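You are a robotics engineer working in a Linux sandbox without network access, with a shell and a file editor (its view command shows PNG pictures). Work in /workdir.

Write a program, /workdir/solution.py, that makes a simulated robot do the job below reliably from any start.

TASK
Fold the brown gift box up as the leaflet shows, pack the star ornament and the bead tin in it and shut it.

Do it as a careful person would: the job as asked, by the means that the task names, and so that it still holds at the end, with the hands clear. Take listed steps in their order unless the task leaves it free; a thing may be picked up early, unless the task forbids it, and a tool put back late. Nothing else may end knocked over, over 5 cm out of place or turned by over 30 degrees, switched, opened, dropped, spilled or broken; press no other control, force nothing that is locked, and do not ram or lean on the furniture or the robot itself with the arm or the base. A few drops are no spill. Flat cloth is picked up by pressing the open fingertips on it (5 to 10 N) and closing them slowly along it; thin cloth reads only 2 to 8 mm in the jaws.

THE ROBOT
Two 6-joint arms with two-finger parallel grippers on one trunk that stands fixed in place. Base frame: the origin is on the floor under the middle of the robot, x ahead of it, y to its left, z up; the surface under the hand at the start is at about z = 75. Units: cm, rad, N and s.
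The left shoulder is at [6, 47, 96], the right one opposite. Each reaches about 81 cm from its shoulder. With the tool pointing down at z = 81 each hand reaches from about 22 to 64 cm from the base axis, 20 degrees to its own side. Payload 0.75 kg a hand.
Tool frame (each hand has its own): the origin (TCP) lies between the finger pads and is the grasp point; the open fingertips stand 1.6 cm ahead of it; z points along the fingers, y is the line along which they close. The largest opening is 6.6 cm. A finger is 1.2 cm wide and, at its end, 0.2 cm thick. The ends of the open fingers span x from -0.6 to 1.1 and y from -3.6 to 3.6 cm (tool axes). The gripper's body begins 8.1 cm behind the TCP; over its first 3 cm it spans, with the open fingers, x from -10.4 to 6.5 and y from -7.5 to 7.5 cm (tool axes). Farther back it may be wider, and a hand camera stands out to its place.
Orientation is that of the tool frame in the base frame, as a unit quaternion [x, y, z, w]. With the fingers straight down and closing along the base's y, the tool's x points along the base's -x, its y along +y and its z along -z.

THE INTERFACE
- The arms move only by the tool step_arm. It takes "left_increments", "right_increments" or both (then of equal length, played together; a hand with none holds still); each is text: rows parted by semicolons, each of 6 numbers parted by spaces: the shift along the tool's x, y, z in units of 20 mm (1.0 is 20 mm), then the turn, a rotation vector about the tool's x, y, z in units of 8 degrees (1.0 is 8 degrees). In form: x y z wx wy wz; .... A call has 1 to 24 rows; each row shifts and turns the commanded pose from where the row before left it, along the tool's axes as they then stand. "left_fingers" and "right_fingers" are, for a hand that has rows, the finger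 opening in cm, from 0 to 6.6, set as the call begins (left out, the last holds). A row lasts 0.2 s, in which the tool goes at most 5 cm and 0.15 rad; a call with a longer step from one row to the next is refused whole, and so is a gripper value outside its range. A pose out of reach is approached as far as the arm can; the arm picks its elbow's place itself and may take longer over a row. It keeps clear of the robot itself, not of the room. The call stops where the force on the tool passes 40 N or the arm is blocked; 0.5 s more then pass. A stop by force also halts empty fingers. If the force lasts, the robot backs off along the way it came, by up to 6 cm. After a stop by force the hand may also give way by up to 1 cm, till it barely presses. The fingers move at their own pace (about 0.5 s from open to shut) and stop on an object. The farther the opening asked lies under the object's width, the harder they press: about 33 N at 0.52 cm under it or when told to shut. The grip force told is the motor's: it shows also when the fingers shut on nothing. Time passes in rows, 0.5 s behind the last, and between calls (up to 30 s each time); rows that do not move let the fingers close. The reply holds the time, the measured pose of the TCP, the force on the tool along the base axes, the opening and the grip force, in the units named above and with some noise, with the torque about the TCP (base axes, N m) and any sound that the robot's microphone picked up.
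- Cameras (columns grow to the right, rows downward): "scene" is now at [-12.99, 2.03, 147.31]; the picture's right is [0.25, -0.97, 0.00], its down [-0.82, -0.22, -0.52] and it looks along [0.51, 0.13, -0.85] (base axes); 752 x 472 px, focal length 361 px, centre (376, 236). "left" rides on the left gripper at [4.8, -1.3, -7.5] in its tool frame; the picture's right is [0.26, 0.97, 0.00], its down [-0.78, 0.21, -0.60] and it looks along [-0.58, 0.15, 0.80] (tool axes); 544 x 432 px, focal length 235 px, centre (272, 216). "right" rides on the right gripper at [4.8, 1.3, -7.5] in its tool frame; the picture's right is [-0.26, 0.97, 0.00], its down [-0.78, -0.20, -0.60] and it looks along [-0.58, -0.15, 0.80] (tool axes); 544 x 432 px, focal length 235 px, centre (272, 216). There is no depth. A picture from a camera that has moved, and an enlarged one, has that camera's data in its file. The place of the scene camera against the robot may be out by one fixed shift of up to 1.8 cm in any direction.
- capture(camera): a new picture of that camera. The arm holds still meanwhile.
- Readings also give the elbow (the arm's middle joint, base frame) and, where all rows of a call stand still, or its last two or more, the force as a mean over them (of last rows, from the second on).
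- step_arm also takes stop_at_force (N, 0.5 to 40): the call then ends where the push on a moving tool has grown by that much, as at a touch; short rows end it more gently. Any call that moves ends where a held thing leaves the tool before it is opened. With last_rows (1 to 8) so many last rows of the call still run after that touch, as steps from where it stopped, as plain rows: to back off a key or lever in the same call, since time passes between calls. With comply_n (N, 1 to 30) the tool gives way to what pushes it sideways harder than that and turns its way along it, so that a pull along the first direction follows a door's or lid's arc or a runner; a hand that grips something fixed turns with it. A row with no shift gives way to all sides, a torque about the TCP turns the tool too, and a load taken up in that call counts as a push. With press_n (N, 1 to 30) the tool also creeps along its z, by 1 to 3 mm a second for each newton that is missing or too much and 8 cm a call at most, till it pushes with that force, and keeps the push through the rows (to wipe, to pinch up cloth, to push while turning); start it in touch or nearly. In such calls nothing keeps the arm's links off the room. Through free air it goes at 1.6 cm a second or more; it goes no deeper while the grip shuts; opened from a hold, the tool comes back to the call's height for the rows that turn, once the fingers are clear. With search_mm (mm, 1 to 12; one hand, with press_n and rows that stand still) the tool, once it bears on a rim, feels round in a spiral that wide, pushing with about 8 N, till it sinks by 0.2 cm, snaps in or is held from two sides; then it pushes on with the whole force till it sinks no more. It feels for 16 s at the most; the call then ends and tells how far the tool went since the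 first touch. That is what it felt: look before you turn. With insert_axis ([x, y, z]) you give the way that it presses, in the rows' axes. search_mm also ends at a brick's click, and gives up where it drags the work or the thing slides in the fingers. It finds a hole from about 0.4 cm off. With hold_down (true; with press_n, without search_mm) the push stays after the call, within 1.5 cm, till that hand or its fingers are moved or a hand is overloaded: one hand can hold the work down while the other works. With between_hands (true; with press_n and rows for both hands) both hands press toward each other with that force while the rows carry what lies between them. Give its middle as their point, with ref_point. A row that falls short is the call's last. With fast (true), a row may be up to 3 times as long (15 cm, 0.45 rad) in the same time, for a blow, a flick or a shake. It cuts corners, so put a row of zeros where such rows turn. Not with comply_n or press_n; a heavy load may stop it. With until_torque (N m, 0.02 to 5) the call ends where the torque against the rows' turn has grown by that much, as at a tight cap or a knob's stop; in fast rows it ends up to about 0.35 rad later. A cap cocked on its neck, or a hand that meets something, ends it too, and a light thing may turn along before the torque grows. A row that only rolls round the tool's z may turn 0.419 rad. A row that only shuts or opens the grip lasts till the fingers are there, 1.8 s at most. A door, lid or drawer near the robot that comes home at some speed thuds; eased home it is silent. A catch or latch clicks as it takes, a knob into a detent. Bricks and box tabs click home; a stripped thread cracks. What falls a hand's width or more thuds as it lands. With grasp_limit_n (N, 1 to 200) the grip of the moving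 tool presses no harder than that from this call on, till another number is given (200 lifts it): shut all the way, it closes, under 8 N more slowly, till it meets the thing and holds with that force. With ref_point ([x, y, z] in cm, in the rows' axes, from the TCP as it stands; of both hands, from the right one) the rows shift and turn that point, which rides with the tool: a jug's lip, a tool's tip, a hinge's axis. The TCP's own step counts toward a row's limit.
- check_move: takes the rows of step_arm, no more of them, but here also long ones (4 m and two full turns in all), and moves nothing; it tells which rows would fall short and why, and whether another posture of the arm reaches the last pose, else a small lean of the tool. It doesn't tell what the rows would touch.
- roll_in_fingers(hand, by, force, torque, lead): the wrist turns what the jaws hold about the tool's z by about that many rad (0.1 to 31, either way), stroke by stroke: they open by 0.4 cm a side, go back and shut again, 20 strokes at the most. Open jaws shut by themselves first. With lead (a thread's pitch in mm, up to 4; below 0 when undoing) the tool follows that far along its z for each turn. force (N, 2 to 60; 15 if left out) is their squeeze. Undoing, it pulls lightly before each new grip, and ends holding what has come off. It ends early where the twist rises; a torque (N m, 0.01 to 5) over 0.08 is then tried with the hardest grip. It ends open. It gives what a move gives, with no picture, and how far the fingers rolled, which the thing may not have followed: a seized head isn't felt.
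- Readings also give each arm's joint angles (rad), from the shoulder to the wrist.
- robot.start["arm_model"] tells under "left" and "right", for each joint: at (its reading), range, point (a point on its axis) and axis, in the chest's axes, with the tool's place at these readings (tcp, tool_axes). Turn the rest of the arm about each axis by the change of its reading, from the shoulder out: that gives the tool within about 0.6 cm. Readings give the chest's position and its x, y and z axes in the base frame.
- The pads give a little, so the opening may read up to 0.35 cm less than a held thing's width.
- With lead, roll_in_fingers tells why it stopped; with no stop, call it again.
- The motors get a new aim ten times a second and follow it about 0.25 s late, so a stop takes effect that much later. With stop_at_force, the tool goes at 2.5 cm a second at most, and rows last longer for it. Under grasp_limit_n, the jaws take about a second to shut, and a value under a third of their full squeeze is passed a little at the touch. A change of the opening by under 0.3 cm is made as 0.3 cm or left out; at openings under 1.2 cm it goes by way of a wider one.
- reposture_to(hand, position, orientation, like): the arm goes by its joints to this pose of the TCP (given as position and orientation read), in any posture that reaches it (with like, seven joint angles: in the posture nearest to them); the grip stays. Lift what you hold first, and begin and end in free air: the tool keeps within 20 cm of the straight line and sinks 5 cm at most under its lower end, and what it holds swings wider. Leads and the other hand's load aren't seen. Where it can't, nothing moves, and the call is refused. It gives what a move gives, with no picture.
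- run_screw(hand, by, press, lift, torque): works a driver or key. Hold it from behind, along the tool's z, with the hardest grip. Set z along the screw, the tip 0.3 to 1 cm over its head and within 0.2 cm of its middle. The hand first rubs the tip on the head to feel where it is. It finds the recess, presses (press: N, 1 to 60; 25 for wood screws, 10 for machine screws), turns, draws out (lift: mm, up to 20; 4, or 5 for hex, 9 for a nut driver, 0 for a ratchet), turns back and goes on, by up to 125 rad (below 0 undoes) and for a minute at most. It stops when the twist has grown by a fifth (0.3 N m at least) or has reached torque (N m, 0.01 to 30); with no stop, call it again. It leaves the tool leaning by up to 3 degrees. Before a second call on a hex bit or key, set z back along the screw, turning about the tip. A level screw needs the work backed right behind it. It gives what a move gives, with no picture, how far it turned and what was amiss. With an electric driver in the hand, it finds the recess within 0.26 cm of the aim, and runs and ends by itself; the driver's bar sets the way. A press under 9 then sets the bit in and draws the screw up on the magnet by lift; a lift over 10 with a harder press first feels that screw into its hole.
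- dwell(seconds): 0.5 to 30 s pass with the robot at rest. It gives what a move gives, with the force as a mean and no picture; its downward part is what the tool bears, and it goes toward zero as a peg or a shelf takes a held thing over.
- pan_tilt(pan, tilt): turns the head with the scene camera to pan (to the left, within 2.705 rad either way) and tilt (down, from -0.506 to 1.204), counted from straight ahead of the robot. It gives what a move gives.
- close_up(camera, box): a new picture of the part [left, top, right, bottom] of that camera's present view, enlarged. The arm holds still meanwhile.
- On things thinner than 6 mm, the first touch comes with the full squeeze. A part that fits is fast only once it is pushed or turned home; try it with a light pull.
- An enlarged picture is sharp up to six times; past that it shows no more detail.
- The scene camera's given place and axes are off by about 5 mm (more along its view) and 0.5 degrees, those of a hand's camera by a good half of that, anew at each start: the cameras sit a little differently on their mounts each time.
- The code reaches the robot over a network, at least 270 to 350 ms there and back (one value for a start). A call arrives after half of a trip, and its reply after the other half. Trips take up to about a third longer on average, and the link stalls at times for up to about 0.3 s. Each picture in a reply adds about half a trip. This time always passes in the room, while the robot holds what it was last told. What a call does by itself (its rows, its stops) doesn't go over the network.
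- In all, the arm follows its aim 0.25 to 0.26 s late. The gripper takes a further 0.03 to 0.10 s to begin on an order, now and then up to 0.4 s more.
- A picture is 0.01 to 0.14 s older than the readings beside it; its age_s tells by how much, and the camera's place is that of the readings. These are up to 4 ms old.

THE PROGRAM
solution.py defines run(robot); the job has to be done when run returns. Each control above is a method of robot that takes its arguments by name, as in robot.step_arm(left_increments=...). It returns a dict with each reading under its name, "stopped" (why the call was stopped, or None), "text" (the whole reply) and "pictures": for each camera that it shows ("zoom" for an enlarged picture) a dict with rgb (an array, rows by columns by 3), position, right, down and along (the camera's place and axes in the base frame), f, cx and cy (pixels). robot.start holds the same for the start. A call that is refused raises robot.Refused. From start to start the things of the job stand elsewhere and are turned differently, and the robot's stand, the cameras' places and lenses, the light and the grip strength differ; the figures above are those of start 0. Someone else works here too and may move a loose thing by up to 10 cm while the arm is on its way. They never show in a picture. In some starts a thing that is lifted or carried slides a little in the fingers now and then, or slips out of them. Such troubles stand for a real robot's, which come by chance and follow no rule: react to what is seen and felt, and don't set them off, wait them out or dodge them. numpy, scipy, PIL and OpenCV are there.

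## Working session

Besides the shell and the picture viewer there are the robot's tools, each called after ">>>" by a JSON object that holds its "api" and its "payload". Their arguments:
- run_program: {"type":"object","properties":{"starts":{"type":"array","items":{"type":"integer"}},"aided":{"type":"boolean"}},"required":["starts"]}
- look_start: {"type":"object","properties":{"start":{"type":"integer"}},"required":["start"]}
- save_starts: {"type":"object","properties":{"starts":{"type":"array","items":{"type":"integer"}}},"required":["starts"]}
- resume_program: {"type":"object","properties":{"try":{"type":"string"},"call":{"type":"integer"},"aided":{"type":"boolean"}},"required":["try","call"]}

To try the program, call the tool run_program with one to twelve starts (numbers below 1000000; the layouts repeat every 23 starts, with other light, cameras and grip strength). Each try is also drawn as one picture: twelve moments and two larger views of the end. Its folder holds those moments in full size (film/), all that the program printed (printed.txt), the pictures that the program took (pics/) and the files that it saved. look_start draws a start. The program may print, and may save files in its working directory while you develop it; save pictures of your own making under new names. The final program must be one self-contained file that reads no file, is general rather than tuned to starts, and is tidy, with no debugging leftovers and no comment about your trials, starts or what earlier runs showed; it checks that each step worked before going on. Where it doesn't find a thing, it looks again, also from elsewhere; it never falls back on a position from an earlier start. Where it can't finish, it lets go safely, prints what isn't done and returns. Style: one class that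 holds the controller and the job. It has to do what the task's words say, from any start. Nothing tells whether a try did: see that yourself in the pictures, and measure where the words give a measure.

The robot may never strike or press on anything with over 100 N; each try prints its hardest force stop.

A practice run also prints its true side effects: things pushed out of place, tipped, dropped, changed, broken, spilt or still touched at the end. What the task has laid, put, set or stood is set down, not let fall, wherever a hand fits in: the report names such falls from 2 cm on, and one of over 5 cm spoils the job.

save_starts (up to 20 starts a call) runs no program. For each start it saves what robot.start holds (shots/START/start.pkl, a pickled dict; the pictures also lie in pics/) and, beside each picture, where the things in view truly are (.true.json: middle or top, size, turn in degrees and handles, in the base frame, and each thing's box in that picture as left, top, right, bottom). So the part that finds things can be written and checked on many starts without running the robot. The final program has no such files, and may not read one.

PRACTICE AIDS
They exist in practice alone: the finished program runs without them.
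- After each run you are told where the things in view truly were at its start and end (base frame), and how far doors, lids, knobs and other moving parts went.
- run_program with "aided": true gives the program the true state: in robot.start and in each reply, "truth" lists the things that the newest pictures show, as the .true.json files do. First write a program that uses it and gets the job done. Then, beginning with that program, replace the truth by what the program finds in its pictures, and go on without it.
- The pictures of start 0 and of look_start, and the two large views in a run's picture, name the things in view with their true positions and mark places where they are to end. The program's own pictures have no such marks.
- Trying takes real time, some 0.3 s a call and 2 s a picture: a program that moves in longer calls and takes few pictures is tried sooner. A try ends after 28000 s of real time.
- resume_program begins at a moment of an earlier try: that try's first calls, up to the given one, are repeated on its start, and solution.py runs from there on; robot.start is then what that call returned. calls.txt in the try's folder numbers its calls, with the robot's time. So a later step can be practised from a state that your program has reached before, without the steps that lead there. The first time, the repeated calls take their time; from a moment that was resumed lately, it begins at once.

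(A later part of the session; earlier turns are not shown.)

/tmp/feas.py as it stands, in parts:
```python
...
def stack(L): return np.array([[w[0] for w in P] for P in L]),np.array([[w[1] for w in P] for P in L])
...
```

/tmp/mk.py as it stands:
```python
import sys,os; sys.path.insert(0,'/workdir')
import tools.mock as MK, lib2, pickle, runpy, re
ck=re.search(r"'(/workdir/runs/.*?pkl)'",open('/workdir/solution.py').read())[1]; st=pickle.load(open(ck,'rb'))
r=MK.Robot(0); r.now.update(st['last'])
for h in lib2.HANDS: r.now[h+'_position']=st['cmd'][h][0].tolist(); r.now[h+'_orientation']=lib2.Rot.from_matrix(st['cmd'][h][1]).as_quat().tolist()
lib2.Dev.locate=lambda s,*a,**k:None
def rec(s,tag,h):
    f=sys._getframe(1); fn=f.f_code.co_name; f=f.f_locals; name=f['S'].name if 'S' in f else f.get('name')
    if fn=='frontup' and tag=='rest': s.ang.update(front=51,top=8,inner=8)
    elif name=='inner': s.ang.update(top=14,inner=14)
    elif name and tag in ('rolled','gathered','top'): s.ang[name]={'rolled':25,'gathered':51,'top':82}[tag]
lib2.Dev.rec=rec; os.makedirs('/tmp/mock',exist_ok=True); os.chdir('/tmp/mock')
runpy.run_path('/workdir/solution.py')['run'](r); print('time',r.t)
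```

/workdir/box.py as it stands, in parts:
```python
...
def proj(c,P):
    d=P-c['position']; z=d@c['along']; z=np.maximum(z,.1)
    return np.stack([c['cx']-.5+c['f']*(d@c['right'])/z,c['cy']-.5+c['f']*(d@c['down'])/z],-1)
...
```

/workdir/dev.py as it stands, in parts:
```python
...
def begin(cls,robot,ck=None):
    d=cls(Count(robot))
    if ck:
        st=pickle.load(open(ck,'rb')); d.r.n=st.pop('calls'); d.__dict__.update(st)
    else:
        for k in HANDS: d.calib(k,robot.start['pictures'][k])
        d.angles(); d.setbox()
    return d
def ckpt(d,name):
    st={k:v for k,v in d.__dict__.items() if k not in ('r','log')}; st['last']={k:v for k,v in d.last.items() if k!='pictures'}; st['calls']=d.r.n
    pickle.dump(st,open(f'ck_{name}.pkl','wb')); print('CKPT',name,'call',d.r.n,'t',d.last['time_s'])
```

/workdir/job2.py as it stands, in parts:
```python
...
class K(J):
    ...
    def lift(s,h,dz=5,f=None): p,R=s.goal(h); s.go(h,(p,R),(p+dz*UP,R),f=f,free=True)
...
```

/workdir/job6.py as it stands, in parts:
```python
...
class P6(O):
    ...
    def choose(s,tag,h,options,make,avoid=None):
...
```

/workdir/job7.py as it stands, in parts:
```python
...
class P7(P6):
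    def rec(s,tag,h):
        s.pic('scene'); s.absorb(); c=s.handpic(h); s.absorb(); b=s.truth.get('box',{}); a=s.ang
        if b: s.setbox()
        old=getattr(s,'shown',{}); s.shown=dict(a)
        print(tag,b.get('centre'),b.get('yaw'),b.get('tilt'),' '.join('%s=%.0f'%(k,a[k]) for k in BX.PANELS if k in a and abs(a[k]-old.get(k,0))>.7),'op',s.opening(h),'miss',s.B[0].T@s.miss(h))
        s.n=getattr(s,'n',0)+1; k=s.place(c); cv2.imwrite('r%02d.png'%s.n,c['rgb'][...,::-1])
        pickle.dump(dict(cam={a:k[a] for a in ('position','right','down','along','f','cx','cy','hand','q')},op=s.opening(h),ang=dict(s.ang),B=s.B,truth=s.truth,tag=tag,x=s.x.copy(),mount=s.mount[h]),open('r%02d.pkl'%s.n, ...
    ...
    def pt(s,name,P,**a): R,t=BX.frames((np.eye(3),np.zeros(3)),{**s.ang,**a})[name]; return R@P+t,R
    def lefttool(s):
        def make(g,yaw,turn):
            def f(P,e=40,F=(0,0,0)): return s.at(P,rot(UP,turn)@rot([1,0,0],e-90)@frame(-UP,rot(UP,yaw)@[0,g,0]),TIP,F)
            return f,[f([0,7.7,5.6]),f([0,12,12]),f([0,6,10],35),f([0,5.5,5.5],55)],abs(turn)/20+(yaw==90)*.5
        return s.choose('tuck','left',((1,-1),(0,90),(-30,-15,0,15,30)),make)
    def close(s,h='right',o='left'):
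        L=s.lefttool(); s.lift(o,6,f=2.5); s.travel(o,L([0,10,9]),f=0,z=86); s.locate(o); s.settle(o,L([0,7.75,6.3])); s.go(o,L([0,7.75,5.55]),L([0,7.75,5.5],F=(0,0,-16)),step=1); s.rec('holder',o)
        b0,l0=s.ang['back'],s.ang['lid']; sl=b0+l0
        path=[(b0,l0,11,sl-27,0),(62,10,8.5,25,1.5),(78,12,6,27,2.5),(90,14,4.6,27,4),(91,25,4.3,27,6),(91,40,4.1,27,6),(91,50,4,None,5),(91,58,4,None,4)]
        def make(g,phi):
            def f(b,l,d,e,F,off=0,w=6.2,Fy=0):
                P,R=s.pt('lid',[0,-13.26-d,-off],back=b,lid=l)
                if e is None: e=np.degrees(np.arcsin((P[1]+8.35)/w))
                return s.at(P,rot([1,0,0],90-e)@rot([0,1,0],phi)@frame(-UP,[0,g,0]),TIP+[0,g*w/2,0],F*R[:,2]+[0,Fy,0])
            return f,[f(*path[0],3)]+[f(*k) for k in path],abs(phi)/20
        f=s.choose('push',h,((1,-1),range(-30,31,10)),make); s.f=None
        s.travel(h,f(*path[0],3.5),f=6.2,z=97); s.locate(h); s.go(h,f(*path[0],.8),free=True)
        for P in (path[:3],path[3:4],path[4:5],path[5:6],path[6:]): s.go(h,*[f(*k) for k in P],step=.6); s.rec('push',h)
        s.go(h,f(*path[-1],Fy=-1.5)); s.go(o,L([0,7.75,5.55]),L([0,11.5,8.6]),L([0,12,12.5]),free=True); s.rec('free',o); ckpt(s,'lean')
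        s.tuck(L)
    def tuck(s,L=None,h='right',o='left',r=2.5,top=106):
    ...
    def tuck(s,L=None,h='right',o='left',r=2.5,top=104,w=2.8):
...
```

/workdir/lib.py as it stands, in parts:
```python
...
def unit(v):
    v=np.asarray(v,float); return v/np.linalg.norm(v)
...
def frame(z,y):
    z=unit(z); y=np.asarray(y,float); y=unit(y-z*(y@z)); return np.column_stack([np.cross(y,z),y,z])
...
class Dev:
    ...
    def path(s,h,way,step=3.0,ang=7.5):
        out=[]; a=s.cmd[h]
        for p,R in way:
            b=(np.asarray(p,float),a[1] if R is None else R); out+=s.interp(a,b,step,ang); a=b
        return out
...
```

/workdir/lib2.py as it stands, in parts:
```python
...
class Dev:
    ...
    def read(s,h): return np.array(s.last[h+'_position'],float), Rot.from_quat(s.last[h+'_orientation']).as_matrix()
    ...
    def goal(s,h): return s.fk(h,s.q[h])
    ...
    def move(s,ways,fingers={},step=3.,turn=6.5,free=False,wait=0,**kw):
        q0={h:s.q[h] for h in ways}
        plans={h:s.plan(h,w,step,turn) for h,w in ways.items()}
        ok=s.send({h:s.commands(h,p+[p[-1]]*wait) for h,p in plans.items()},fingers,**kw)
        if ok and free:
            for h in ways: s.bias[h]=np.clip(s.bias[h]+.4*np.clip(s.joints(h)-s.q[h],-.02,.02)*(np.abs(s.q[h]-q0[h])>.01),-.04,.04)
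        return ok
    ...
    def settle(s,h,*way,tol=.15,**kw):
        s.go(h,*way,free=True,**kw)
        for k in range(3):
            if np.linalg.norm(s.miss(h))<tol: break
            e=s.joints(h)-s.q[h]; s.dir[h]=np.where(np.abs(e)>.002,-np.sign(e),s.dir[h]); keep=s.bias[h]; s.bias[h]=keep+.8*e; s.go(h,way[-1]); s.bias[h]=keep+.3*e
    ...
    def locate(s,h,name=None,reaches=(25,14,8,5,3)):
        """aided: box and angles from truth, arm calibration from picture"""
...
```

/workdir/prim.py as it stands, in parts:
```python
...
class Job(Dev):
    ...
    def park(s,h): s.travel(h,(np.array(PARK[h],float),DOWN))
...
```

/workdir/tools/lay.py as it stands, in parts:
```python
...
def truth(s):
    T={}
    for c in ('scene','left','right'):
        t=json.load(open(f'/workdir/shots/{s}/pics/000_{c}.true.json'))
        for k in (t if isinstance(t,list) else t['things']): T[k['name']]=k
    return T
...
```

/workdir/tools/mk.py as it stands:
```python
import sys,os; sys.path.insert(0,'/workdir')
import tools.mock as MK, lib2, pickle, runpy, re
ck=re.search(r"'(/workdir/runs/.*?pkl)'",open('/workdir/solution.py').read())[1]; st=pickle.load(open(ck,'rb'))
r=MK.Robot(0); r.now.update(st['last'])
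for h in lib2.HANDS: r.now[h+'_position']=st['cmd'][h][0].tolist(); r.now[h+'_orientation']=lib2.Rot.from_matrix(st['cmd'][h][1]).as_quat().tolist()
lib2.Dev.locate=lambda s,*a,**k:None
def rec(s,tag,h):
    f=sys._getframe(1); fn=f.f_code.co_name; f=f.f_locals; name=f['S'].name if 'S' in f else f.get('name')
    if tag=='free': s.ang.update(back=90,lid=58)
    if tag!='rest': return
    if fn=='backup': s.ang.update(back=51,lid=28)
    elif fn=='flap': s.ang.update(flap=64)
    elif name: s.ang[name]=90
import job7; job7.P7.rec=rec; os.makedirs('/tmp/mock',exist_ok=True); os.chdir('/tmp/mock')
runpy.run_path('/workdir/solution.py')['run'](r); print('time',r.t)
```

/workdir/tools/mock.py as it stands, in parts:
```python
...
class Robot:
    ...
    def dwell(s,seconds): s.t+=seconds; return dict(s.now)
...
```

>>> {"api": "resume_program", "payload": {"try": "054_start0", "call": 444, "aided": true}}

```text
start 0: the program ran to its end; ended at 864 s after 41 calls; force stops 0; side effects: none; picture: runs/055_start0/film.png
truly, at the start (base frame, cm): brown gift box middle [42.7, -3.7, 75.1], turned 168.0 degrees; star ornament middle [35.1, 19.8, 76.4], turned -58.0 degrees; brown gift box inside top [42.7, -3.9, 75.3], turned 168.0 degrees; bead tin middle [43.7, 23.2, 76.4], turned -68.0 degrees; brown gift box right back ear middle [30.6, -12.1, 75.1], turned to 0.0 degrees (shut 90.0, open 0.0); ornament board middle [39.5, 21.5, 75.3], turned -68.0 degrees; brown gift box right side middle [32.7, -1.6, 75.1], turned to -0.0 degrees (shut 90.0, open 0.0); brown gift box right front ear middle [35.0, 8.9, 75.1], turned to -0.0 degrees (shut 90.0, open 0.0); brown gift box back wall middle [40.5, -14.2, 75.1], turned to -0.0 degrees (shut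 90.0, open 0.0); brown gift box inner wall middle [46.1, 12.4, 75.1], turned to 0.0 degrees (shut 90.0, open 0.0); brown gift box right lid wing middle [29.4, -22.6, 75.1], turned to 0.0 degrees (shut 90.0, open 0.0); brown gift box wall top middle [45.5, 9.6, 75.1], turned to -0.0 degrees (shut 90.0, open 0.0); brown gift box front wall middle [44.9, 6.8, 75.1], turned to -0.0 degrees (shut 90.0, open 0.0); folded yellow t-shirt middle [40.0, 41.5, 78.1], turned -89.0 degrees; brown gift box lid middle [38.4, -24.2, 75.1], turned to 0.0 degrees (shut 90.0, open 0.0); folded red t-shirt middle [41.0, 41.9, 76.0], turned -91.0 degrees
truly, at the end (base frame, cm): brown gift box middle [38.8, -0.4, 75.1], turned 179.0 degrees; star ornament middle [35.0, 20.0, 76.4], turned -60.0 degrees; brown gift box inside top [38.8, -0.6, 75.3], turned 179.0 degrees; bead tin middle [43.7, 23.2, 76.4], turned -70.0 degrees; paint dabber middle [36.9, -41.0, 78.9], turned 104.0 degrees; folded yellow t-shirt middle [40.0, 41.5, 78.1], turned -89.0 degrees; brown gift box lid flap middle [38.7, -7.1, 95.2], turned to 46.3 degrees (shut 90.0, open 0.0); brown gift box right lid wing middle [31.3, -8.3, 86.5], turned to 85.7 degrees (shut 90.0, open 0.0); folded red t-shirt middle [41.0, 41.9, 76.0], turned -91.0 degrees; brown gift box lid middle [38.7, -10.4, 86.6], turned to 51.5 degrees (shut 90.0, open 0.0); ornament board middle [39.4, 21.7, 75.3], turned -70.0 degrees; orange beaker middle [49.0, -41.1, 77.3], turned 90.0 degrees; brown gift box left lid wing middle [45.9, -8.5, 86.5], turned to 88.7 degrees (shut 90.0, open 0.0); brown gift box right back ear middle [33.9, -8.4, 77.7], turned to 86.3 degrees (shut 90.0, open 0.0); brown gift box back wall middle [38.7, -10.3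, 77.1], turned to 49.9 degrees (shut 90.0, open 0.0); brown gift box wall top middle [38.9, 7.4, 80.3], turned to 83.3 degrees (shut 90.0, open 0.0)
truly, parts that move: brown gift box right back ear turns from 90 (shut) to 0 (open) degrees: 0 at the start, 0 to 90.1 on the way, 86.3 at the end; brown gift box right side turns from 90 (shut) to 0 (open) degrees: -0 at the start, -0 to 89.1 on the way, 89 at the end; brown gift box right front ear turns from 90 (shut) to 0 (open) degrees: -0 at the start, -0 to 89.6 on the way, 89.6 at the end; brown gift box back wall turns from 90 (shut) to 0 (open) degrees: -0 at the start, -0 to 90.5 on the way, 49.9 at the end; brown gift box inner wall turns from 90 (shut) to 0 (open) degrees: 0 at the start, 0 to 95.9 on the way, 95.9 at the end; brown gift box right lid wing turns from 90 (shut) to 0 (open) degrees: 0 at the start, 0 to 87.7 on the way, 85.7 at the end; brown gift box wall top turns from 90 (shut) to 0 (open) degrees: -0 at the start, -0 to 85.4 on the way, 83.3 at the end; brown gift box front wall turns from 90 (shut) to 0 (open) degrees: -0 at the start, -0 to 89.7 on the way, 89.5 at the end
tuck left (1, 0, -15) margin 0.33 gap 9.0 cost 0.8
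tuck left (1, 10) margin 0.35 gap 9.0 cost 0.8
elev 57.31376827862552 32.11376827862523
tuck [37.7, -3.2, 75.1] -170.0 0 back=84 lid=61 flap=71 bearL=89 bearR=89 op 2.77 miss [0.12 0.26 0.01]
tuck [38.5, -3.2, 76.0] -173.0 6 back=83 lid=63 flap=76 op 2.69 miss [ 0.8   0.78 -0.09]
tuck [38.6, -3.6, 77.0] -173.0 13 back=86 lid=78 flap=79 op 2.81 miss [-0.08  0.04  0.06]
tuck [38.3, -3.1, 75.1] -176.0 0 back=85 lid=72 flap=114 op 2.85 miss [ 0.09 -0.01  0.05]
tuck [37.8, -3.0, 75.2] -174.0 0 back=86 lid=76 flap=117 op 2.85 miss [-0.96 -0.57  0.15]
let [38.0, -2.9, 75.1] -174.0 0 back=83 lid=62 flap=68 op 2.54 miss [ 0.04 -0.02  0.06]
CKPT in call 467 t 814.2
pressed [38.3, -2.3, 75.1] -177.0 0 back=90 lid=87 flap=28 bearL=90 bearR=90 wingR=88 op 0.0 miss [-0.78  0.07 -0.98]
off [38.3, -2.3, 75.1] -177.0 0 flap=25 op 0.0 miss [-0.79  0.1  -1.09]
done [38.9, -0.6, 75.1] 179.0 0 back=85 lid=72 flap=45 bearL=89 bearR=89 op 0.0 miss [-0.22 -0.29  0.28]
later [38.9, -0.6, 75.1] 179.0 0 lid=70 op 0.0 miss [-0.22 -0.29  0.28]
end [38.8, -0.4, 75.1] 179.0 0 back=50 lid=52 flap=46 bearR=86 wingR=86 op 0.0 miss [-0.33  0.12  0.19]
```

```bash
cd /workdir; ls runs/055_start0/pics | tr '\n' ' '; python - <<'E'
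import glob,cv2,numpy as np
fs=sorted(glob.glob('runs/055_start0/pics/*scene.png'))[:6]
a=[cv2.resize(cv2.imread(f)[130:290,330:570],None,fx=2.2,fy=2.2,interpolation=cv2.INTER_CUBIC) for f in fs]
b=[cv2.resize(cv2.imread(f),(528,419)) for f in sorted(glob.glob('runs/055_start0/r*.png'))[:6]]
cv2.imwrite('m.png',np.vstack([np.hstack(a[:3]),np.hstack(b[:3]),np.hstack(a[3:6]),np.hstack(b[3:6])]))
E
```

```text
505_left.json 505_left.png 506_left.json 506_left.png 508_left.json 508_left.png 512_scene.json 512_scene.png 513_left.json 513_left.png 515_scene.json 515_scene.png 516_left.json 516_left.png 518_scene.json 518_scene.png 519_left.json 519_left.png 521_scene.json 521_scene.png 522_left.json 522_left.png 524_scene.json 524_scene.png 525_left.json 525_left.png 527_scene.json 527_scene.png 528_left.json 528_left.png 532_scene.json 532_scene.png 533_left.json 533_left.png 535_scene.json 535_scene.png 536_left.json 536_left.png 538_scene.json 538_scene.png 539_left.json 539_left.png 541_scene.json 541_scene.png 542_left.json 542_left.png 545_scene.json 545_scene.png 546_left.json 546_left.png 
```

View /workdir/m.png

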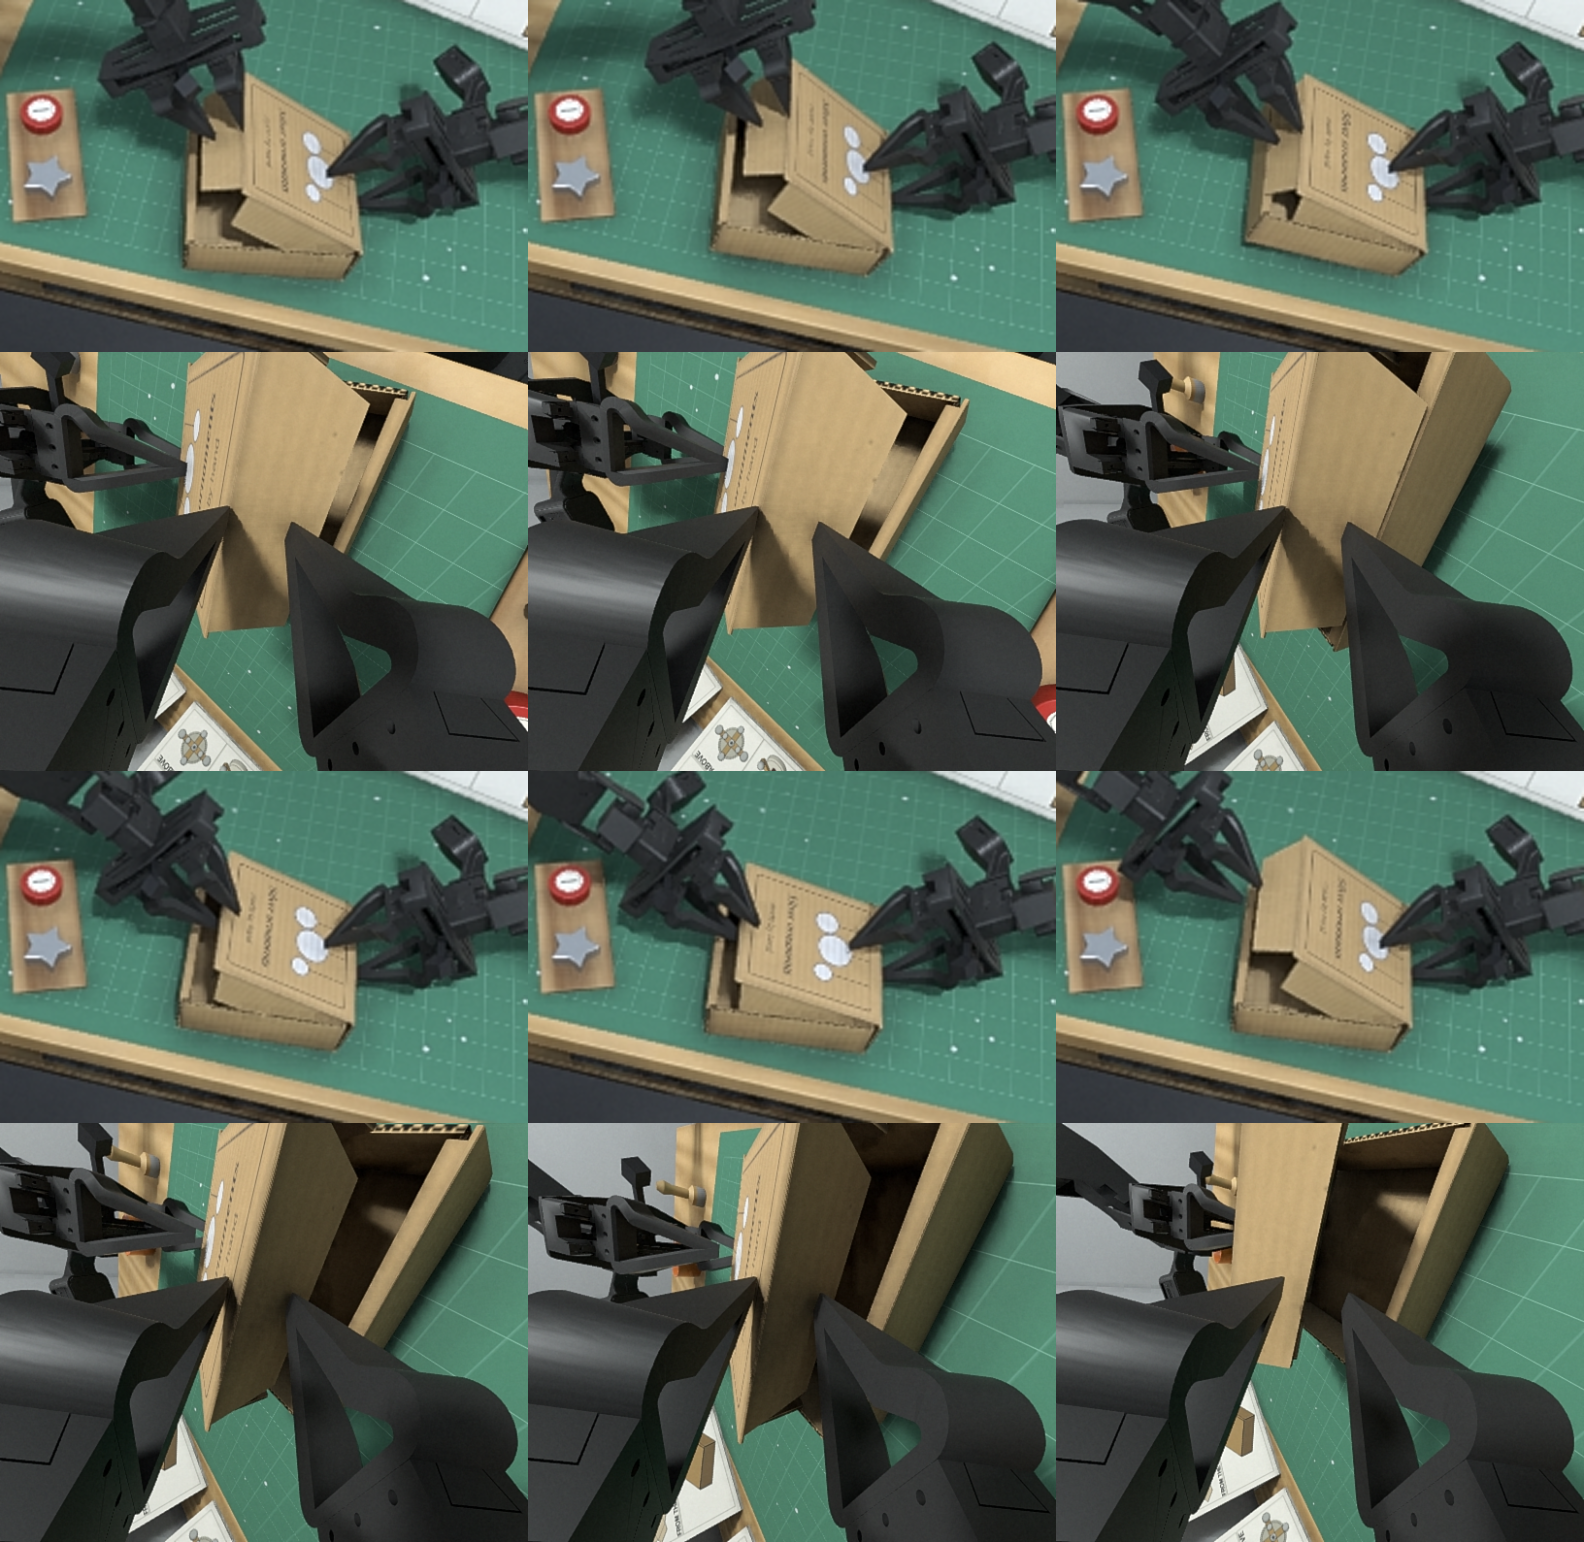

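```bash
cd /workdir; python - <<'E'
s=open('job7.py').read()
s=s.replace("off=0,w=6.2,Fy=0","off=0,w=4.8,Fy=0").replace("f=6.2,z=97","f=4.8,z=97").replace("(b0,l0,11,sl-27,0),(62,10,8.5,25,1.5),(78,12,6,27,2.5),(90,14,4.6,27,4),(91,25,4.3,27,6),(91,40,4.1,27,6),(91,50,4,None,5),(91,58,4,None,4)","(b0,l0,11,sl-32,0),(62,12,8.5,25,1.5),(78,16,6,27,2.5),(90,18,4.6,27,4),(91,28,4.3,27,6),(91,40,4.1,None,6),(91,50,4,None,5),(91,60,4,None,4)")
s+='''    def tuck(s,L=None,h='right',o='left',top=102,w=3.4,e=50):
        L=L or s.lefttool(); s.locate(o); l0,f0=s.ang['lid'],s.ang['flap']; q,Q=s.goal(h); F0=s.load[h]
        reach=lambda l:(w*np.sin(np.radians(180-l-e))-.19)/np.sin(np.radians(top))
        def make(g,turn):
            tool=lambda e:rot([1,0,0],e-90)@rot([0,1,0],turn)@frame(-UP,[0,g,0])
            def T(l,a,r,off=0):
                P,R=s.pt('flap',[0,-28.5-r,-off],lid=l,flap=a); F=.42/r*max(0,a-f0)*(off==0); u=unit(s.pt('lid',[0,-13.26,0],lid=l)[0]-P)
                F=u*F/(u@R[:,2])-UP*2*(l>l0)
                return s.at(P,tool(e),TIP+[0,g*w/2,0],F),(q,Q,F0-s.V([0,F[1],0])*.8)
            def U(l,e,F,off=0): return s.at(s.pt('lid',[0,-26.2,-off],lid=l)[0],tool(e),TIP-[0,g*w/2,0],(0,0,-F))
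            return (T,U),[T(*k)[0] for k in ((l0,f0,2.4,1.5),(l0,top,2.4),(68,top,3),(79,top,2.5))]+[U(80,75,0),U(87,80,0)],abs(turn)/20+abs(s.ik(o,*T(l0,top,2.4)[0][:2])[0][5]-s.q[o][5])/3
        T,U=s.choose('tuck',o,((1,-1),range(-30,31,10)),make)
        s.go(o,T(l0,f0,2.3,3)[0],f=w,free=True); s.locate(o); s.settle(o,T(l0,f0,2.3,1)[0])
        for P in ([(l0,f0,2.3),(l0,(f0+top)/2,2.3),(l0,top,2.3)],[(l,top,reach(l)) for l in (62,68)],[(l,top,reach(l)) for l in (73,77,80)]):
            W=[T(*k) for k in P]; s.move({o:[w[0] for w in W],h:[w[1] for w in W]},step=.5); s.rec('tuck',o)
        s.move({o:[U(80,e+10,2),U(81,75,3)],h:[(q,Q,F0)]},turn=3); s.rec('let',o)
        s.go(o,U(86,80,4),step=.5); s.rec('down',o); s.go(o,U(86,80,0),U(86,80,0,2),free=True); s.rec('off',o); ckpt(s,'in')
        D=lambda l,off=0,F=0:U(l,80,F,off)
        s.go(o,*[s.at([0,5.5,z],s.B[0].T@U(86,80,0)[1],TIP,(0,0,-F)) for z,F in ((8.5,0),(6.5,0),(5.5,5),(5.3,10))],f=0,step=.7); s.r.dwell(seconds=4); s.rec('pressed',o)
        s.go(h,(q,Q),(q-4*Q[:,2],Q),free=True); s.rec('off',o); s.lift(o,5); s.rec('done',o); s.r.dwell(seconds=20); s.rec('later',o)
'''
open('job7.py','w').write(s)
E
cat > solution.py <<'E'
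import sys; sys.path.insert(0,'/workdir')
from job7 import *
def run(robot):
    d=begin(P7,robot,'/workdir/runs/054_start0/ck_flap.pkl'); d.ang['back']=38.7
    d.close(); d.park('left'); d.park('right'); d.rec('end','left')
E
python tools/mk.py 2>&1 | grep -v taken | tail -20
```

```text
tuck left (1, 0, -15) margin 0.32 gap 9.0 cost 0.8
push right (1, 0) margin 0.45 gap 9.0 cost 0.0
CKPT lean call 428 t 749.4
tuck left (1, 10) margin 0.33 gap 9.0 cost 0.7
CKPT in call 439 t 749.4
time 91.05
```

>>> {"api": "resume_program", "payload": {"try": "054_start0", "call": 411, "aided": true}}

```text
start 0: the program ran to its end; ended at 864 s after 75 calls; force stops 0; side effects: none; picture: runs/056_start0/film.png
truly, at the start (base frame, cm): brown gift box middle [42.7, -3.7, 75.1], turned 168.0 degrees; star ornament middle [35.1, 19.8, 76.4], turned -58.0 degrees; brown gift box inside top [42.7, -3.9, 75.3], turned 168.0 degrees; bead tin middle [43.7, 23.2, 76.4], turned -68.0 degrees; brown gift box right back ear middle [30.6, -12.1, 75.1], turned to 0.0 degrees (shut 90.0, open 0.0); ornament board middle [39.5, 21.5, 75.3], turned -68.0 degrees; brown gift box right side middle [32.7, -1.6, 75.1], turned to -0.0 degrees (shut 90.0, open 0.0); brown gift box right front ear middle [35.0, 8.9, 75.1], turned to -0.0 degrees (shut 90.0, open 0.0); brown gift box back wall middle [40.5, -14.2, 75.1], turned to -0.0 degrees (shut 90.0, open 0.0); brown gift box inner wall middle [46.1, 12.4, 75.1], turned to 0.0 degrees (shut 90.0, open 0.0); brown gift box right lid wing middle [29.4, -22.6, 75.1], turned to 0.0 degrees (shut 90.0, open 0.0); brown gift box wall top middle [45.5, 9.6, 75.1], turned to -0.0 degrees (shut 90.0, open 0.0); brown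 gift box front wall middle [44.9, 6.8, 75.1], turned to -0.0 degrees (shut 90.0, open 0.0); folded yellow t-shirt middle [40.0, 41.5, 78.1], turned -89.0 degrees; brown gift box lid middle [38.4, -24.2, 75.1], turned to 0.0 degrees (shut 90.0, open 0.0); folded red t-shirt middle [41.0, 41.9, 76.0], turned -91.0 degrees
truly, at the end (base frame, cm): star ornament middle [35.0, 20.0, 76.4], turned -60.0 degrees; brown gift box inside top [37.5, -2.7, 75.3], turned -170.0 degrees; bead tin middle [43.7, 23.2, 76.4], turned -70.0 degrees; paint dabber middle [36.9, -41.0, 78.9], turned 104.0 degrees; folded yellow t-shirt middle [40.0, 41.5, 78.1], turned -89.0 degrees; folded red t-shirt middle [41.0, 41.9, 76.0], turned -91.0 degrees; ornament board middle [39.4, 21.7, 75.3], turned -70.0 degrees; orange beaker middle [49.0, -41.1, 77.3], turned 90.0 degrees; brown gift box right back ear middle [34.1, -11.1, 77.7], turned to 89.9 degrees (shut 90.0, open 0.0); brown gift box back wall middle [38.9, -10.6, 77.7], turned to 88.3 degrees (shut 90.0, open 0.0); brown gift box wall top middle [36.1, 5.2, 80.3], turned to 83.6 degrees (shut 90.0, open 0.0); brown gift box right lid wing middle [30.4, -4.2, 77.9], turned to 88.0 degrees (shut 90.0, open 0.0); brown gift box front wall middle [36.1, 5.5, 77.7], turned to 89.5 degrees (shut 90.0, open 0.0); brown gift box right side middle [30.0, -3.9, 77.7], turned to 89.6 degrees (shut 90.0, open 0.0); brown gift box lid flap middle [36.3, 4.4, 77.5], turned to 85.7 degrees (shut 90.0, open 0.0); brown gift box lid middle [37.6, -3.2, 79.9], turned to 94.2 degrees (shut 90.0, open 0.0)
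truly, parts that move: brown gift box right back ear turns from 90 (shut) to 0 (open) degrees: 0 at the start, 0 to 90.1 on the way, 89.9 at the end; brown gift box right side turns from 90 (shut) to 0 (open) degrees: -0 at the start, -0 to 89.6 on the way, 89.6 at the end; brown gift box right front ear turns from 90 (shut) to 0 (open) degrees: -0 at the start, -0 to 89.6 on the way, 89.6 at the end; brown gift box back wall turns from 90 (shut) to 0 (open) degrees: -0 at the start, -0 to 90.5 on the way, 88.3 at the end; brown gift box inner wall turns from 90 (shut) to 0 (open) degrees: 0 at the start, 0 to 95.5 on the way, 95.5 at the end; brown gift box right lid wing turns from 90 (shut) to 0 (open) degrees: 0 at the start, 0 to 88 on the way, 88 at the end; brown gift box wall top turns from 90 (shut) to 0 (open) degrees: -0 at the start, -0 to 85.4 on the way, 83.6 at the end; brown gift box front wall turns from 90 (shut) to 0 (open) degrees: -0 at the start, -0 to 89.7 on the way, 89.5 at the end
tuck left (1, 0, -15) margin 0.32 gap 9.0 cost 0.8
holder [37.3, -3.4, 75.2] -170.0 0 top=84 back=39 op 0.0 miss [-0.1   0.19 -0.32]
push right (1, 0) margin 0.45 gap 9.0 cost 0.0
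push [37.3, -3.4, 75.2] -170.0 0 back=75 lid=22 bearL=88 bearR=88 op 4.8 miss [0.1  0.26 0.44]
push [37.3, -3.4, 75.2] -170.0 0 back=87 lid=24 bearL=89 bearR=89 op 4.8 miss [-0.1   0.45  0.37]
push [37.3, -3.3, 75.1] -170.0 0 back=90 lid=27 op 4.76 miss [-0.15  0.36  0.38]
push [37.4, -3.3, 75.1] -170.0 0 lid=37 op 4.76 miss [-0.01  0.35  0.57]
push [37.4, -3.3, 75.1] -170.0 0 lid=50 wingR=86 op 4.76 miss [-0.03  0.37  0.89]
free [37.4, -3.3, 75.1] -170.0 0  op 0.0 miss [ 0.06 -0.21 -0.02]
CKPT lean call 444 t 792.6
tuck left (1, 10) margin 0.33 gap 9.0 cost 0.8
tuck [37.4, -3.3, 75.1] -169.0 0 lid=52 flap=106 op 3.43 miss [-0.1  -0.02 -0.26]
tuck [37.4, -3.3, 75.1] -169.0 0 lid=68 flap=108 op 3.35 miss [-0.58 -0.26 -0.18]
tuck [37.5, -3.3, 75.1] -170.0 0 lid=78 flap=113 op 3.39 miss [-0.46 -0.6   0.41]
let [37.6, -2.9, 75.1] -170.0 0 back=88 lid=85 flap=93 op 3.35 miss [-0.18  0.11 -0.35]
down None None None lid=88 flap=90 op 3.35 miss [-0.24  0.18 -0.54]
off None None None  op 3.35 miss [-0.06 -0.08 -0.16]
CKPT in call 469 t 818.2
pressed None None None back=89 lid=94 flap=86 op 0.0 miss [-0.31  0.36 -0.61]
off None None None  op 0.0 miss [-0.3   0.32 -0.62]
done None None None  op 0.0 miss [-0.07  0.03  0.  ]
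later None None None  op 0.0 miss [-0.07  0.03  0.  ]
end None None None  op 0.0 miss [-0.47  0.26 -0.06]
```

View /workdir/runs/056_start0/film.png

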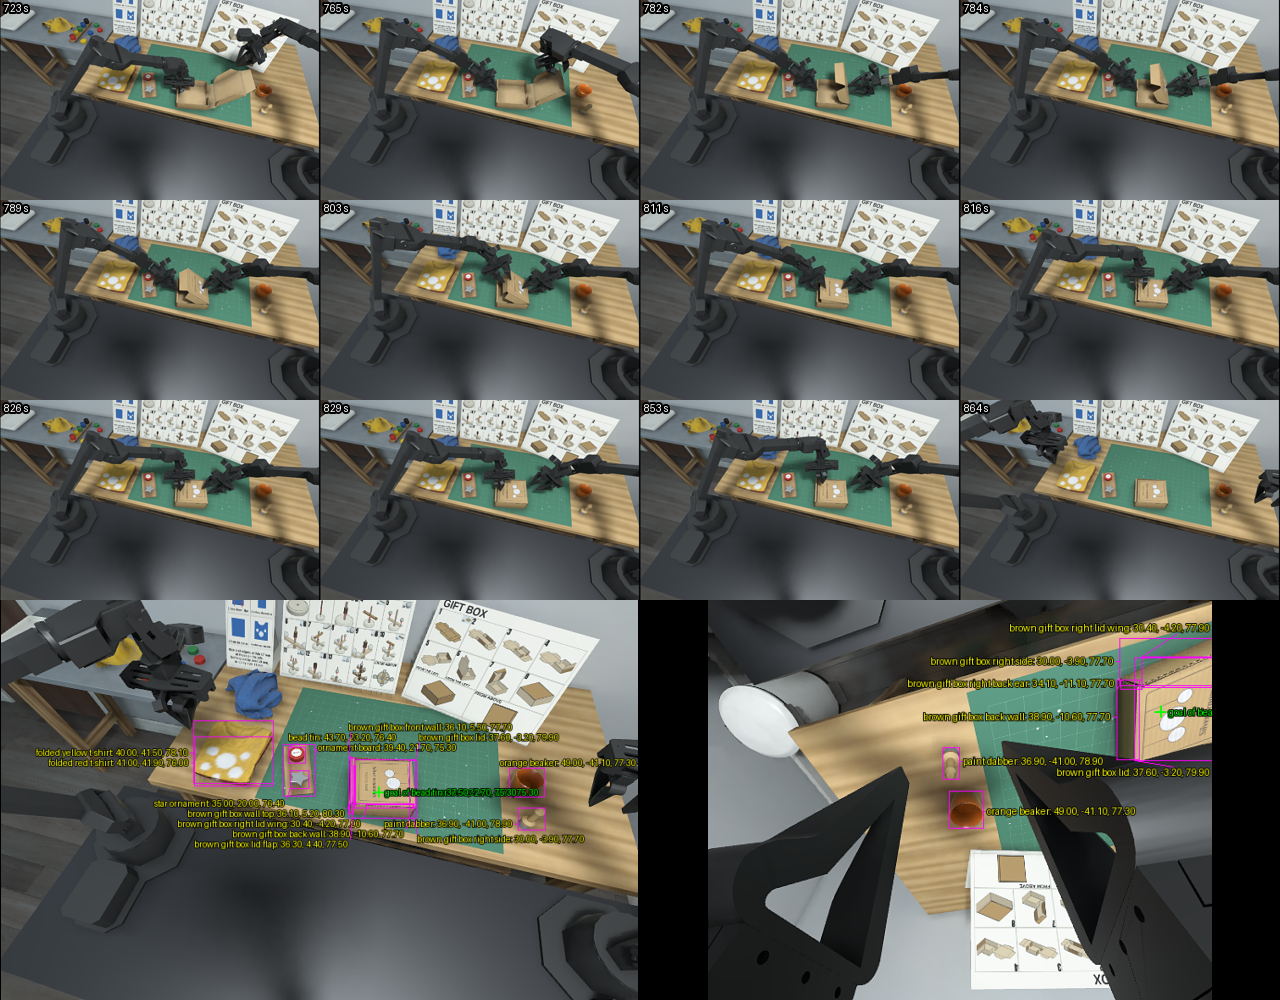

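```bash
cd /workdir; cat tools/lay.py tools/top.py; python tools/lay.py | cut -c1-220
```

```text
import sys,json,pickle; sys.path.insert(0,'/workdir')
from lib import *
def truth(s):
    T={}
    for c in ('scene','left','right'):
        t=json.load(open(f'/workdir/shots/{s}/pics/000_{c}.true.json'))
        for k in (t if isinstance(t,list) else t['things']): T[k['name']]=k
    return T
if __name__=='__main__':
  for s in range(23):
    T=truth(s); b=T['brown gift box']; B=BX.pose2(*b['centre'][:2],(b['yaw']-180+180)%360-180)
    st=pickle.load(open(f'shots/{s}/start.pkl','rb')); K={h:Kin(st,h) for h in ('left','right')}
    sh={h:K[h].pt[1] for h in K}
    def D(p): w=B[0]@np.array([*p,0])+B[1]; return '%2.0f/%2.0f'%tuple(np.linalg.norm((w-sh[h])[:2]) for h in ('left','right'))
    inB=lambda n:np.round((B[0].T@(np.array(T[n]['centre'])-B[1]))[:2]).astype(int) if n in T else None
    print(s,b['centre'][:2],round((b['yaw'])%360-180),'near',D((-10,0)),'far',D((10,0)),'inner',D((0,16)),'fearL',D((7,10)),'bearL',D((7,-10)),'wingL',D((9,-21)),'flap',D((0,-30)),'board',inB('ornament board'),round(T.get('ornament board',b)['yaw']-b['yaw'])%180,'star',inB('star ornament'),'tin',inB('bead tin'),'dab',inB('paint dabber'),[inB(n) for n in T if 'beaker' in n])
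import sys,pickle,numpy as np,cv2
sys.path.insert(0,'/workdir')
import box as BX
ims=[]
for n in map(int,sys.argv[2:]):
    c=pickle.load(open(f'/workdir/shots/{n}/start.pkl','rb'))['pictures']['scene']
    for k in ('position','right','down','along'): c[k]=np.array(c[k])
    s=3.2
    X,Y=np.meshgrid(np.arange(85,10,-1/s),np.arange(50,-70,-1/s),indexing='ij')
    uv=BX.proj(c,np.stack([X,Y,X*0+75],-1)); im=cv2.remap(c['rgb'],uv[...,0].astype('f'),uv[...,1].astype('f'),cv2.INTER_LINEAR).copy()
    for x in range(20,85,10):
        for y in range(-60,50,10): cv2.circle(im,(int((50-y)*s),int((85-x)*s)),1 if (x,y)!=(40,0) else 3,(255,0,255),-1)
    cv2.putText(im,str(n),(5,20),0,.7,(255,255,0),2); ims.append(im)
while len(ims)%4: ims.append(ims[0]*0)
cv2.imwrite(sys.argv[1],np.vstack([np.hstack(ims[i:i+4]) for i in range(0,len(ims),4)])[...,::-1])
0 [42.7, -3.7] -12 near 56/53 far 70/62 inner 53/71 fearL 62/69 bearL 75/52 wingL 84/46 flap 86/34 board [-8 24] 124 star [-12  21] tin [-5 27] dab None []
1 [50.9, -16.5] 4 near 73/46 far 83/63 inner 65/64 fearL 74/66 bearL 90/57 wingL 100/56 flap 105/47 board [-2 27] 87 star [-7 27] tin [ 2 27] dab None []
2 [44.9, -12.9] 10 near 68/43 far 76/61 inner 57/62 fearL 66/63 bearL 83/54 wingL 94/54 flap 100/44 board [ 0 26] 82 star [-5 27] tin [ 5 25] dab None []
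3 [41.7, -22.1] 33 near 79/34 far 77/54 inner 62/47 fearL 67/52 bearL 87/51 wingL 98/56 flap 108/52 board None 0 star [13 26] tin [21 23] dab [-20 -26] []
4 [43.4, -6.1] -14 near 58/51 far 73/61 inner 56/70 fearL 65/68 bearL 77/51 wingL 86/45 flap 88/32 board [-7 24] 103 star [-12  23] tin [-3 25] dab None []
5 [45.4, -0.1] -8 near 54/57 far 69/67 inner 52/75 fearL 61/73 bearL 73/58 wingL 83/52 flap 84/39 board [-9 29] 103 star [-14  28] tin [-5 30] dab None []
6 [48.7, -2.9] 13 near 62/53 far 71/70 inner 52/71 fearL 61/73 bearL 78/63 wingL 88/62 flap 93/52 board [ 7 27] 79 star [ 2 28] tin [11 26] dab None []
7 [46.9, 4.2] -34 near 49/65 far 69/67 inner 58/81 fearL 65/76 bearL 69/57 wingL 75/47 flap 72/36 board None 0 star [-26  12] tin [-18  17] dab None []
8 [48.7, -3.2] -1 near 60/55 far 73/68 inner 55/74 fearL 64/73 bearL 78/60 wingL 88/56 flap 91/44 board [-8 26] 92 star [-13  26] tin [-4 27] dab None []
9 [42.7, -0.6] -21 near 52/57 far 69/63 inner 54/75 fearL 62/71 bearL 71/53 wingL 80/44 flap 80/32 board None 0 star [-14  22] tin [-5 25] dab None []
10 [46.0, -7.4] 14 near 64/48 far 72/65 inner 53/66 fearL 62/68 bearL 79/58 wingL 90/58 flap 96/48 board [11 25] 78 star [ 6 26] tin [15 24] dab None []
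11 [44.2, -23.8] 22 near 80/35 far 82/55 inner 65/50 fearL 72/54 bearL 91/51 wingL 103/55 flap 110/50 board None 0 star [11 26] tin [19 21] dab [-18 -31] []
12 [42.5, 2.9] -29 near 48/61 far 67/64 inner 54/78 fearL 61/73 bearL 68/53 wingL 75/44 flap 74/32 board None 0 star [-15  23] tin [-7 28] dab None []
13 [48.4, -24.7] 46 near 87/39 far 81/57 inner 68/45 fearL 72/53 bearL 92/58 wingL 102/65 flap 113/64 board [15 29] 59 star [19 26] tin [11 31] dab [-28 -14] [array([-22, -22])]
14 [42.9, -14.9] 30 near 73/39 far 73/59 inner 56/54 fearL 63/58 bearL 82/55 wingL 94/58 flap 102/52 board [17 18] 60 star [13 20] tin [21 16] dab None []
15 [48.1, -17.0] 12 near 74/43 far 81/61 inner 62/60 fearL 71/62 bearL 89/55 wingL 99/56 flap 105/48 board None 0 star [ 4 26] tin [13 24] dab None []
16 [50.5, -13.9] 2 near 70/48 far 81/64 inner 63/66 fearL 72/67 bearL 88/57 wingL 98/56 flap 102/46 board [ 0 28] 82 star [-5 29] tin [ 5 28] dab None []
17 [42.8, -9.6] 29 near 68/43 far 69/62 inner 52/59 fearL 59/62 bearL 78/58 wingL 89/60 flap 97/53 board [20 23] 60 star [16 25] tin [24 20] dab None []
18 [44.8, -3.0] -21 near 55/56 far 72/63 inner 57/74 fearL 65/71 bearL 75/53 wingL 83/45 flap 83/32 board None 0 star [-10  25] tin [-1 29] dab None []
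19 [45.6, 3.5] 12 near 54/57 far 64/72 inner 46/75 fearL 55/76 bearL 71/64 wingL 82/62 flap 86/50 board [ 4 25] 73 star [ 0 27] tin [ 9 24] dab None []
20 [45.8, -7.6] 0 near 62/49 far 74/64 inner 55/68 fearL 65/68 bearL 80/55 wingL 90/52 flap 93/41 board [ 2 27] 85 star [-3 27] tin [ 7 26] dab None []
21 [44.9, -3.4] 18 near 61/50 far 68/67 inner 49/68 fearL 57/70 bearL 76/61 wingL 86/60 flap 92/50 board [11 24] 73 star [ 6 26] tin [15 23] dab None []
22 [43.1, -4.7] 35 near 64/47 far 65/66 inner 48/62 fearL 54/66 bearL 74/62 wingL 85/64 flap 94/57 board [19 20] 40 star [16 24] tin [22 16] dab None []
```

```bash
cd /workdir; python - <<'E'
import sys,pickle,numpy as np,cv2
import box as BX
ims=[]
for n in range(23):
    c=pickle.load(open(f'/workdir/shots/{n}/start.pkl','rb'))['pictures']['scene']
    for k in ('position','right','down','along'): c[k]=np.array(c[k])
    s=3.0
    X,Y=np.meshgrid(np.arange(85,15,-1/s),np.arange(50,-72,-1/s),indexing='ij')
    uv=BX.proj(c,np.stack([X,Y,X*0+75],-1)); im=cv2.remap(c['rgb'],uv[...,0].astype('f'),uv[...,1].astype('f'),cv2.INTER_LINEAR).copy()
    for x in range(20,85,10):
        for y in range(-70,50,10): cv2.circle(im,(int((50-y)*s),int((85-x)*s)),1 if (x,y)!=(40,0) else 3,(255,0,255),-1)
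    cv2.putText(im,str(n),(5,20),0,.7,(255,255,0),2); ims.append(im)
while len(ims)%4: ims.append(ims[0]*0)
cv2.imwrite('m.png',np.vstack([np.hstack(ims[i:i+4]) for i in range(0,len(ims),4)])[...,::-1])
E
python - <<'E'
import sys; sys.path.insert(0,'/workdir')
from tools.lay import truth
for s in range(23):
    T=truth(s); f=lambda n:(T[n]['centre'][:2],round(T[n]['yaw'])%180) if n in T else None
    print(s,f('brown gift box'),'board',f('ornament board'),'star',f('star ornament')[0],'tin',f('bead tin')[0],'dab',f('paint dabber'))
E
```

```text
0 ([42.7, -3.7], 168) board ([39.5, 21.5], 112) star [35.1, 19.8] tin [43.7, 23.2] dab None
1 ([50.9, -16.5], 4) board ([46.6, 10.2], 91) star [41.8, 10.1] tin [51.1, 10.3] dab None
2 ([44.9, -12.9], 10) board ([40.6, 12.8], 92) star [35.8, 12.6] tin [45.1, 12.9] dab None
3 ([41.7, -22.1], 33) board None star [38.1, 6.4] tin [47.2, 8.3] dab ([39.0, -54.5], 90)
4 ([43.4, -6.1], 166) board ([42.3, 19.4], 89) star [37.6, 19.4] tin [46.8, 19.3] dab None
5 ([45.4, -0.1], 172) board ([40.0, 29.6], 95) star [35.3, 29.1] tin [44.5, 30.0] dab None
6 ([48.7, -2.9], 13) board ([49.5, 24.7], 92) star [44.7, 24.5] tin [54.0, 24.9] dab None
7 ([46.9, 4.2], 146) board None star [32.1, 28.1] tin [41.4, 28.0] dab None
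8 ([48.7, -3.2], 179) board ([40.9, 23.3], 91) star [36.1, 23.2] tin [45.3, 23.5] dab None
9 ([42.7, -0.6], 159) board None star [37.4, 25.1] tin [46.7, 24.7] dab None
10 ([46.0, -7.4], 14) board ([50.2, 19.6], 92) star [45.4, 19.4] tin [54.7, 19.8] dab None
11 ([44.2, -23.8], 22) board None star [44.8, 4.0] tin [54.0, 2.8] dab ([39.0, -59.5], 90)
12 ([42.5, 2.9], 151) board None star [40.2, 30.5] tin [49.5, 30.5] dab None
13 ([48.4, -24.7], 46) board ([37.9, 5.9], 105) star [42.5, 7.2] tin [33.5, 4.7] dab ([39.0, -54.5], 90)
14 ([42.9, -14.9], 30) board ([48.2, 9.2], 90) star [43.5, 9.1] tin [52.7, 9.3] dab None
15 ([48.1, -17.0], 12) board None star [46.3, 9.1] tin [55.6, 9.4] dab None
16 ([50.5, -13.9], 2) board ([49.7, 14.4], 84) star [44.9, 14.8] tin [54.1, 13.9] dab None
17 ([42.8, -9.6], 29) board ([49.7, 20.0], 89) star [44.9, 20.0] tin [54.2, 19.9] dab None
18 ([44.8, -3.0], 159) board None star [44.9, 24.0] tin [54.2, 24.5] dab None
19 ([45.6, 3.5], 12) board ([44.6, 29.2], 85) star [39.9, 29.6] tin [49.1, 28.8] dab None
20 ([45.8, -7.6], 0) board ([48.0, 19.2], 85) star [43.2, 19.6] tin [52.4, 18.8] dab None
21 ([44.9, -3.4], 18) board ([47.6, 23.1], 91) star [42.8, 23.0] tin [52.1, 23.2] dab None
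22 ([43.1, -4.7], 35) board ([47.4, 22.7], 75) star [42.8, 23.8] tin [51.8, 21.5] dab None
```

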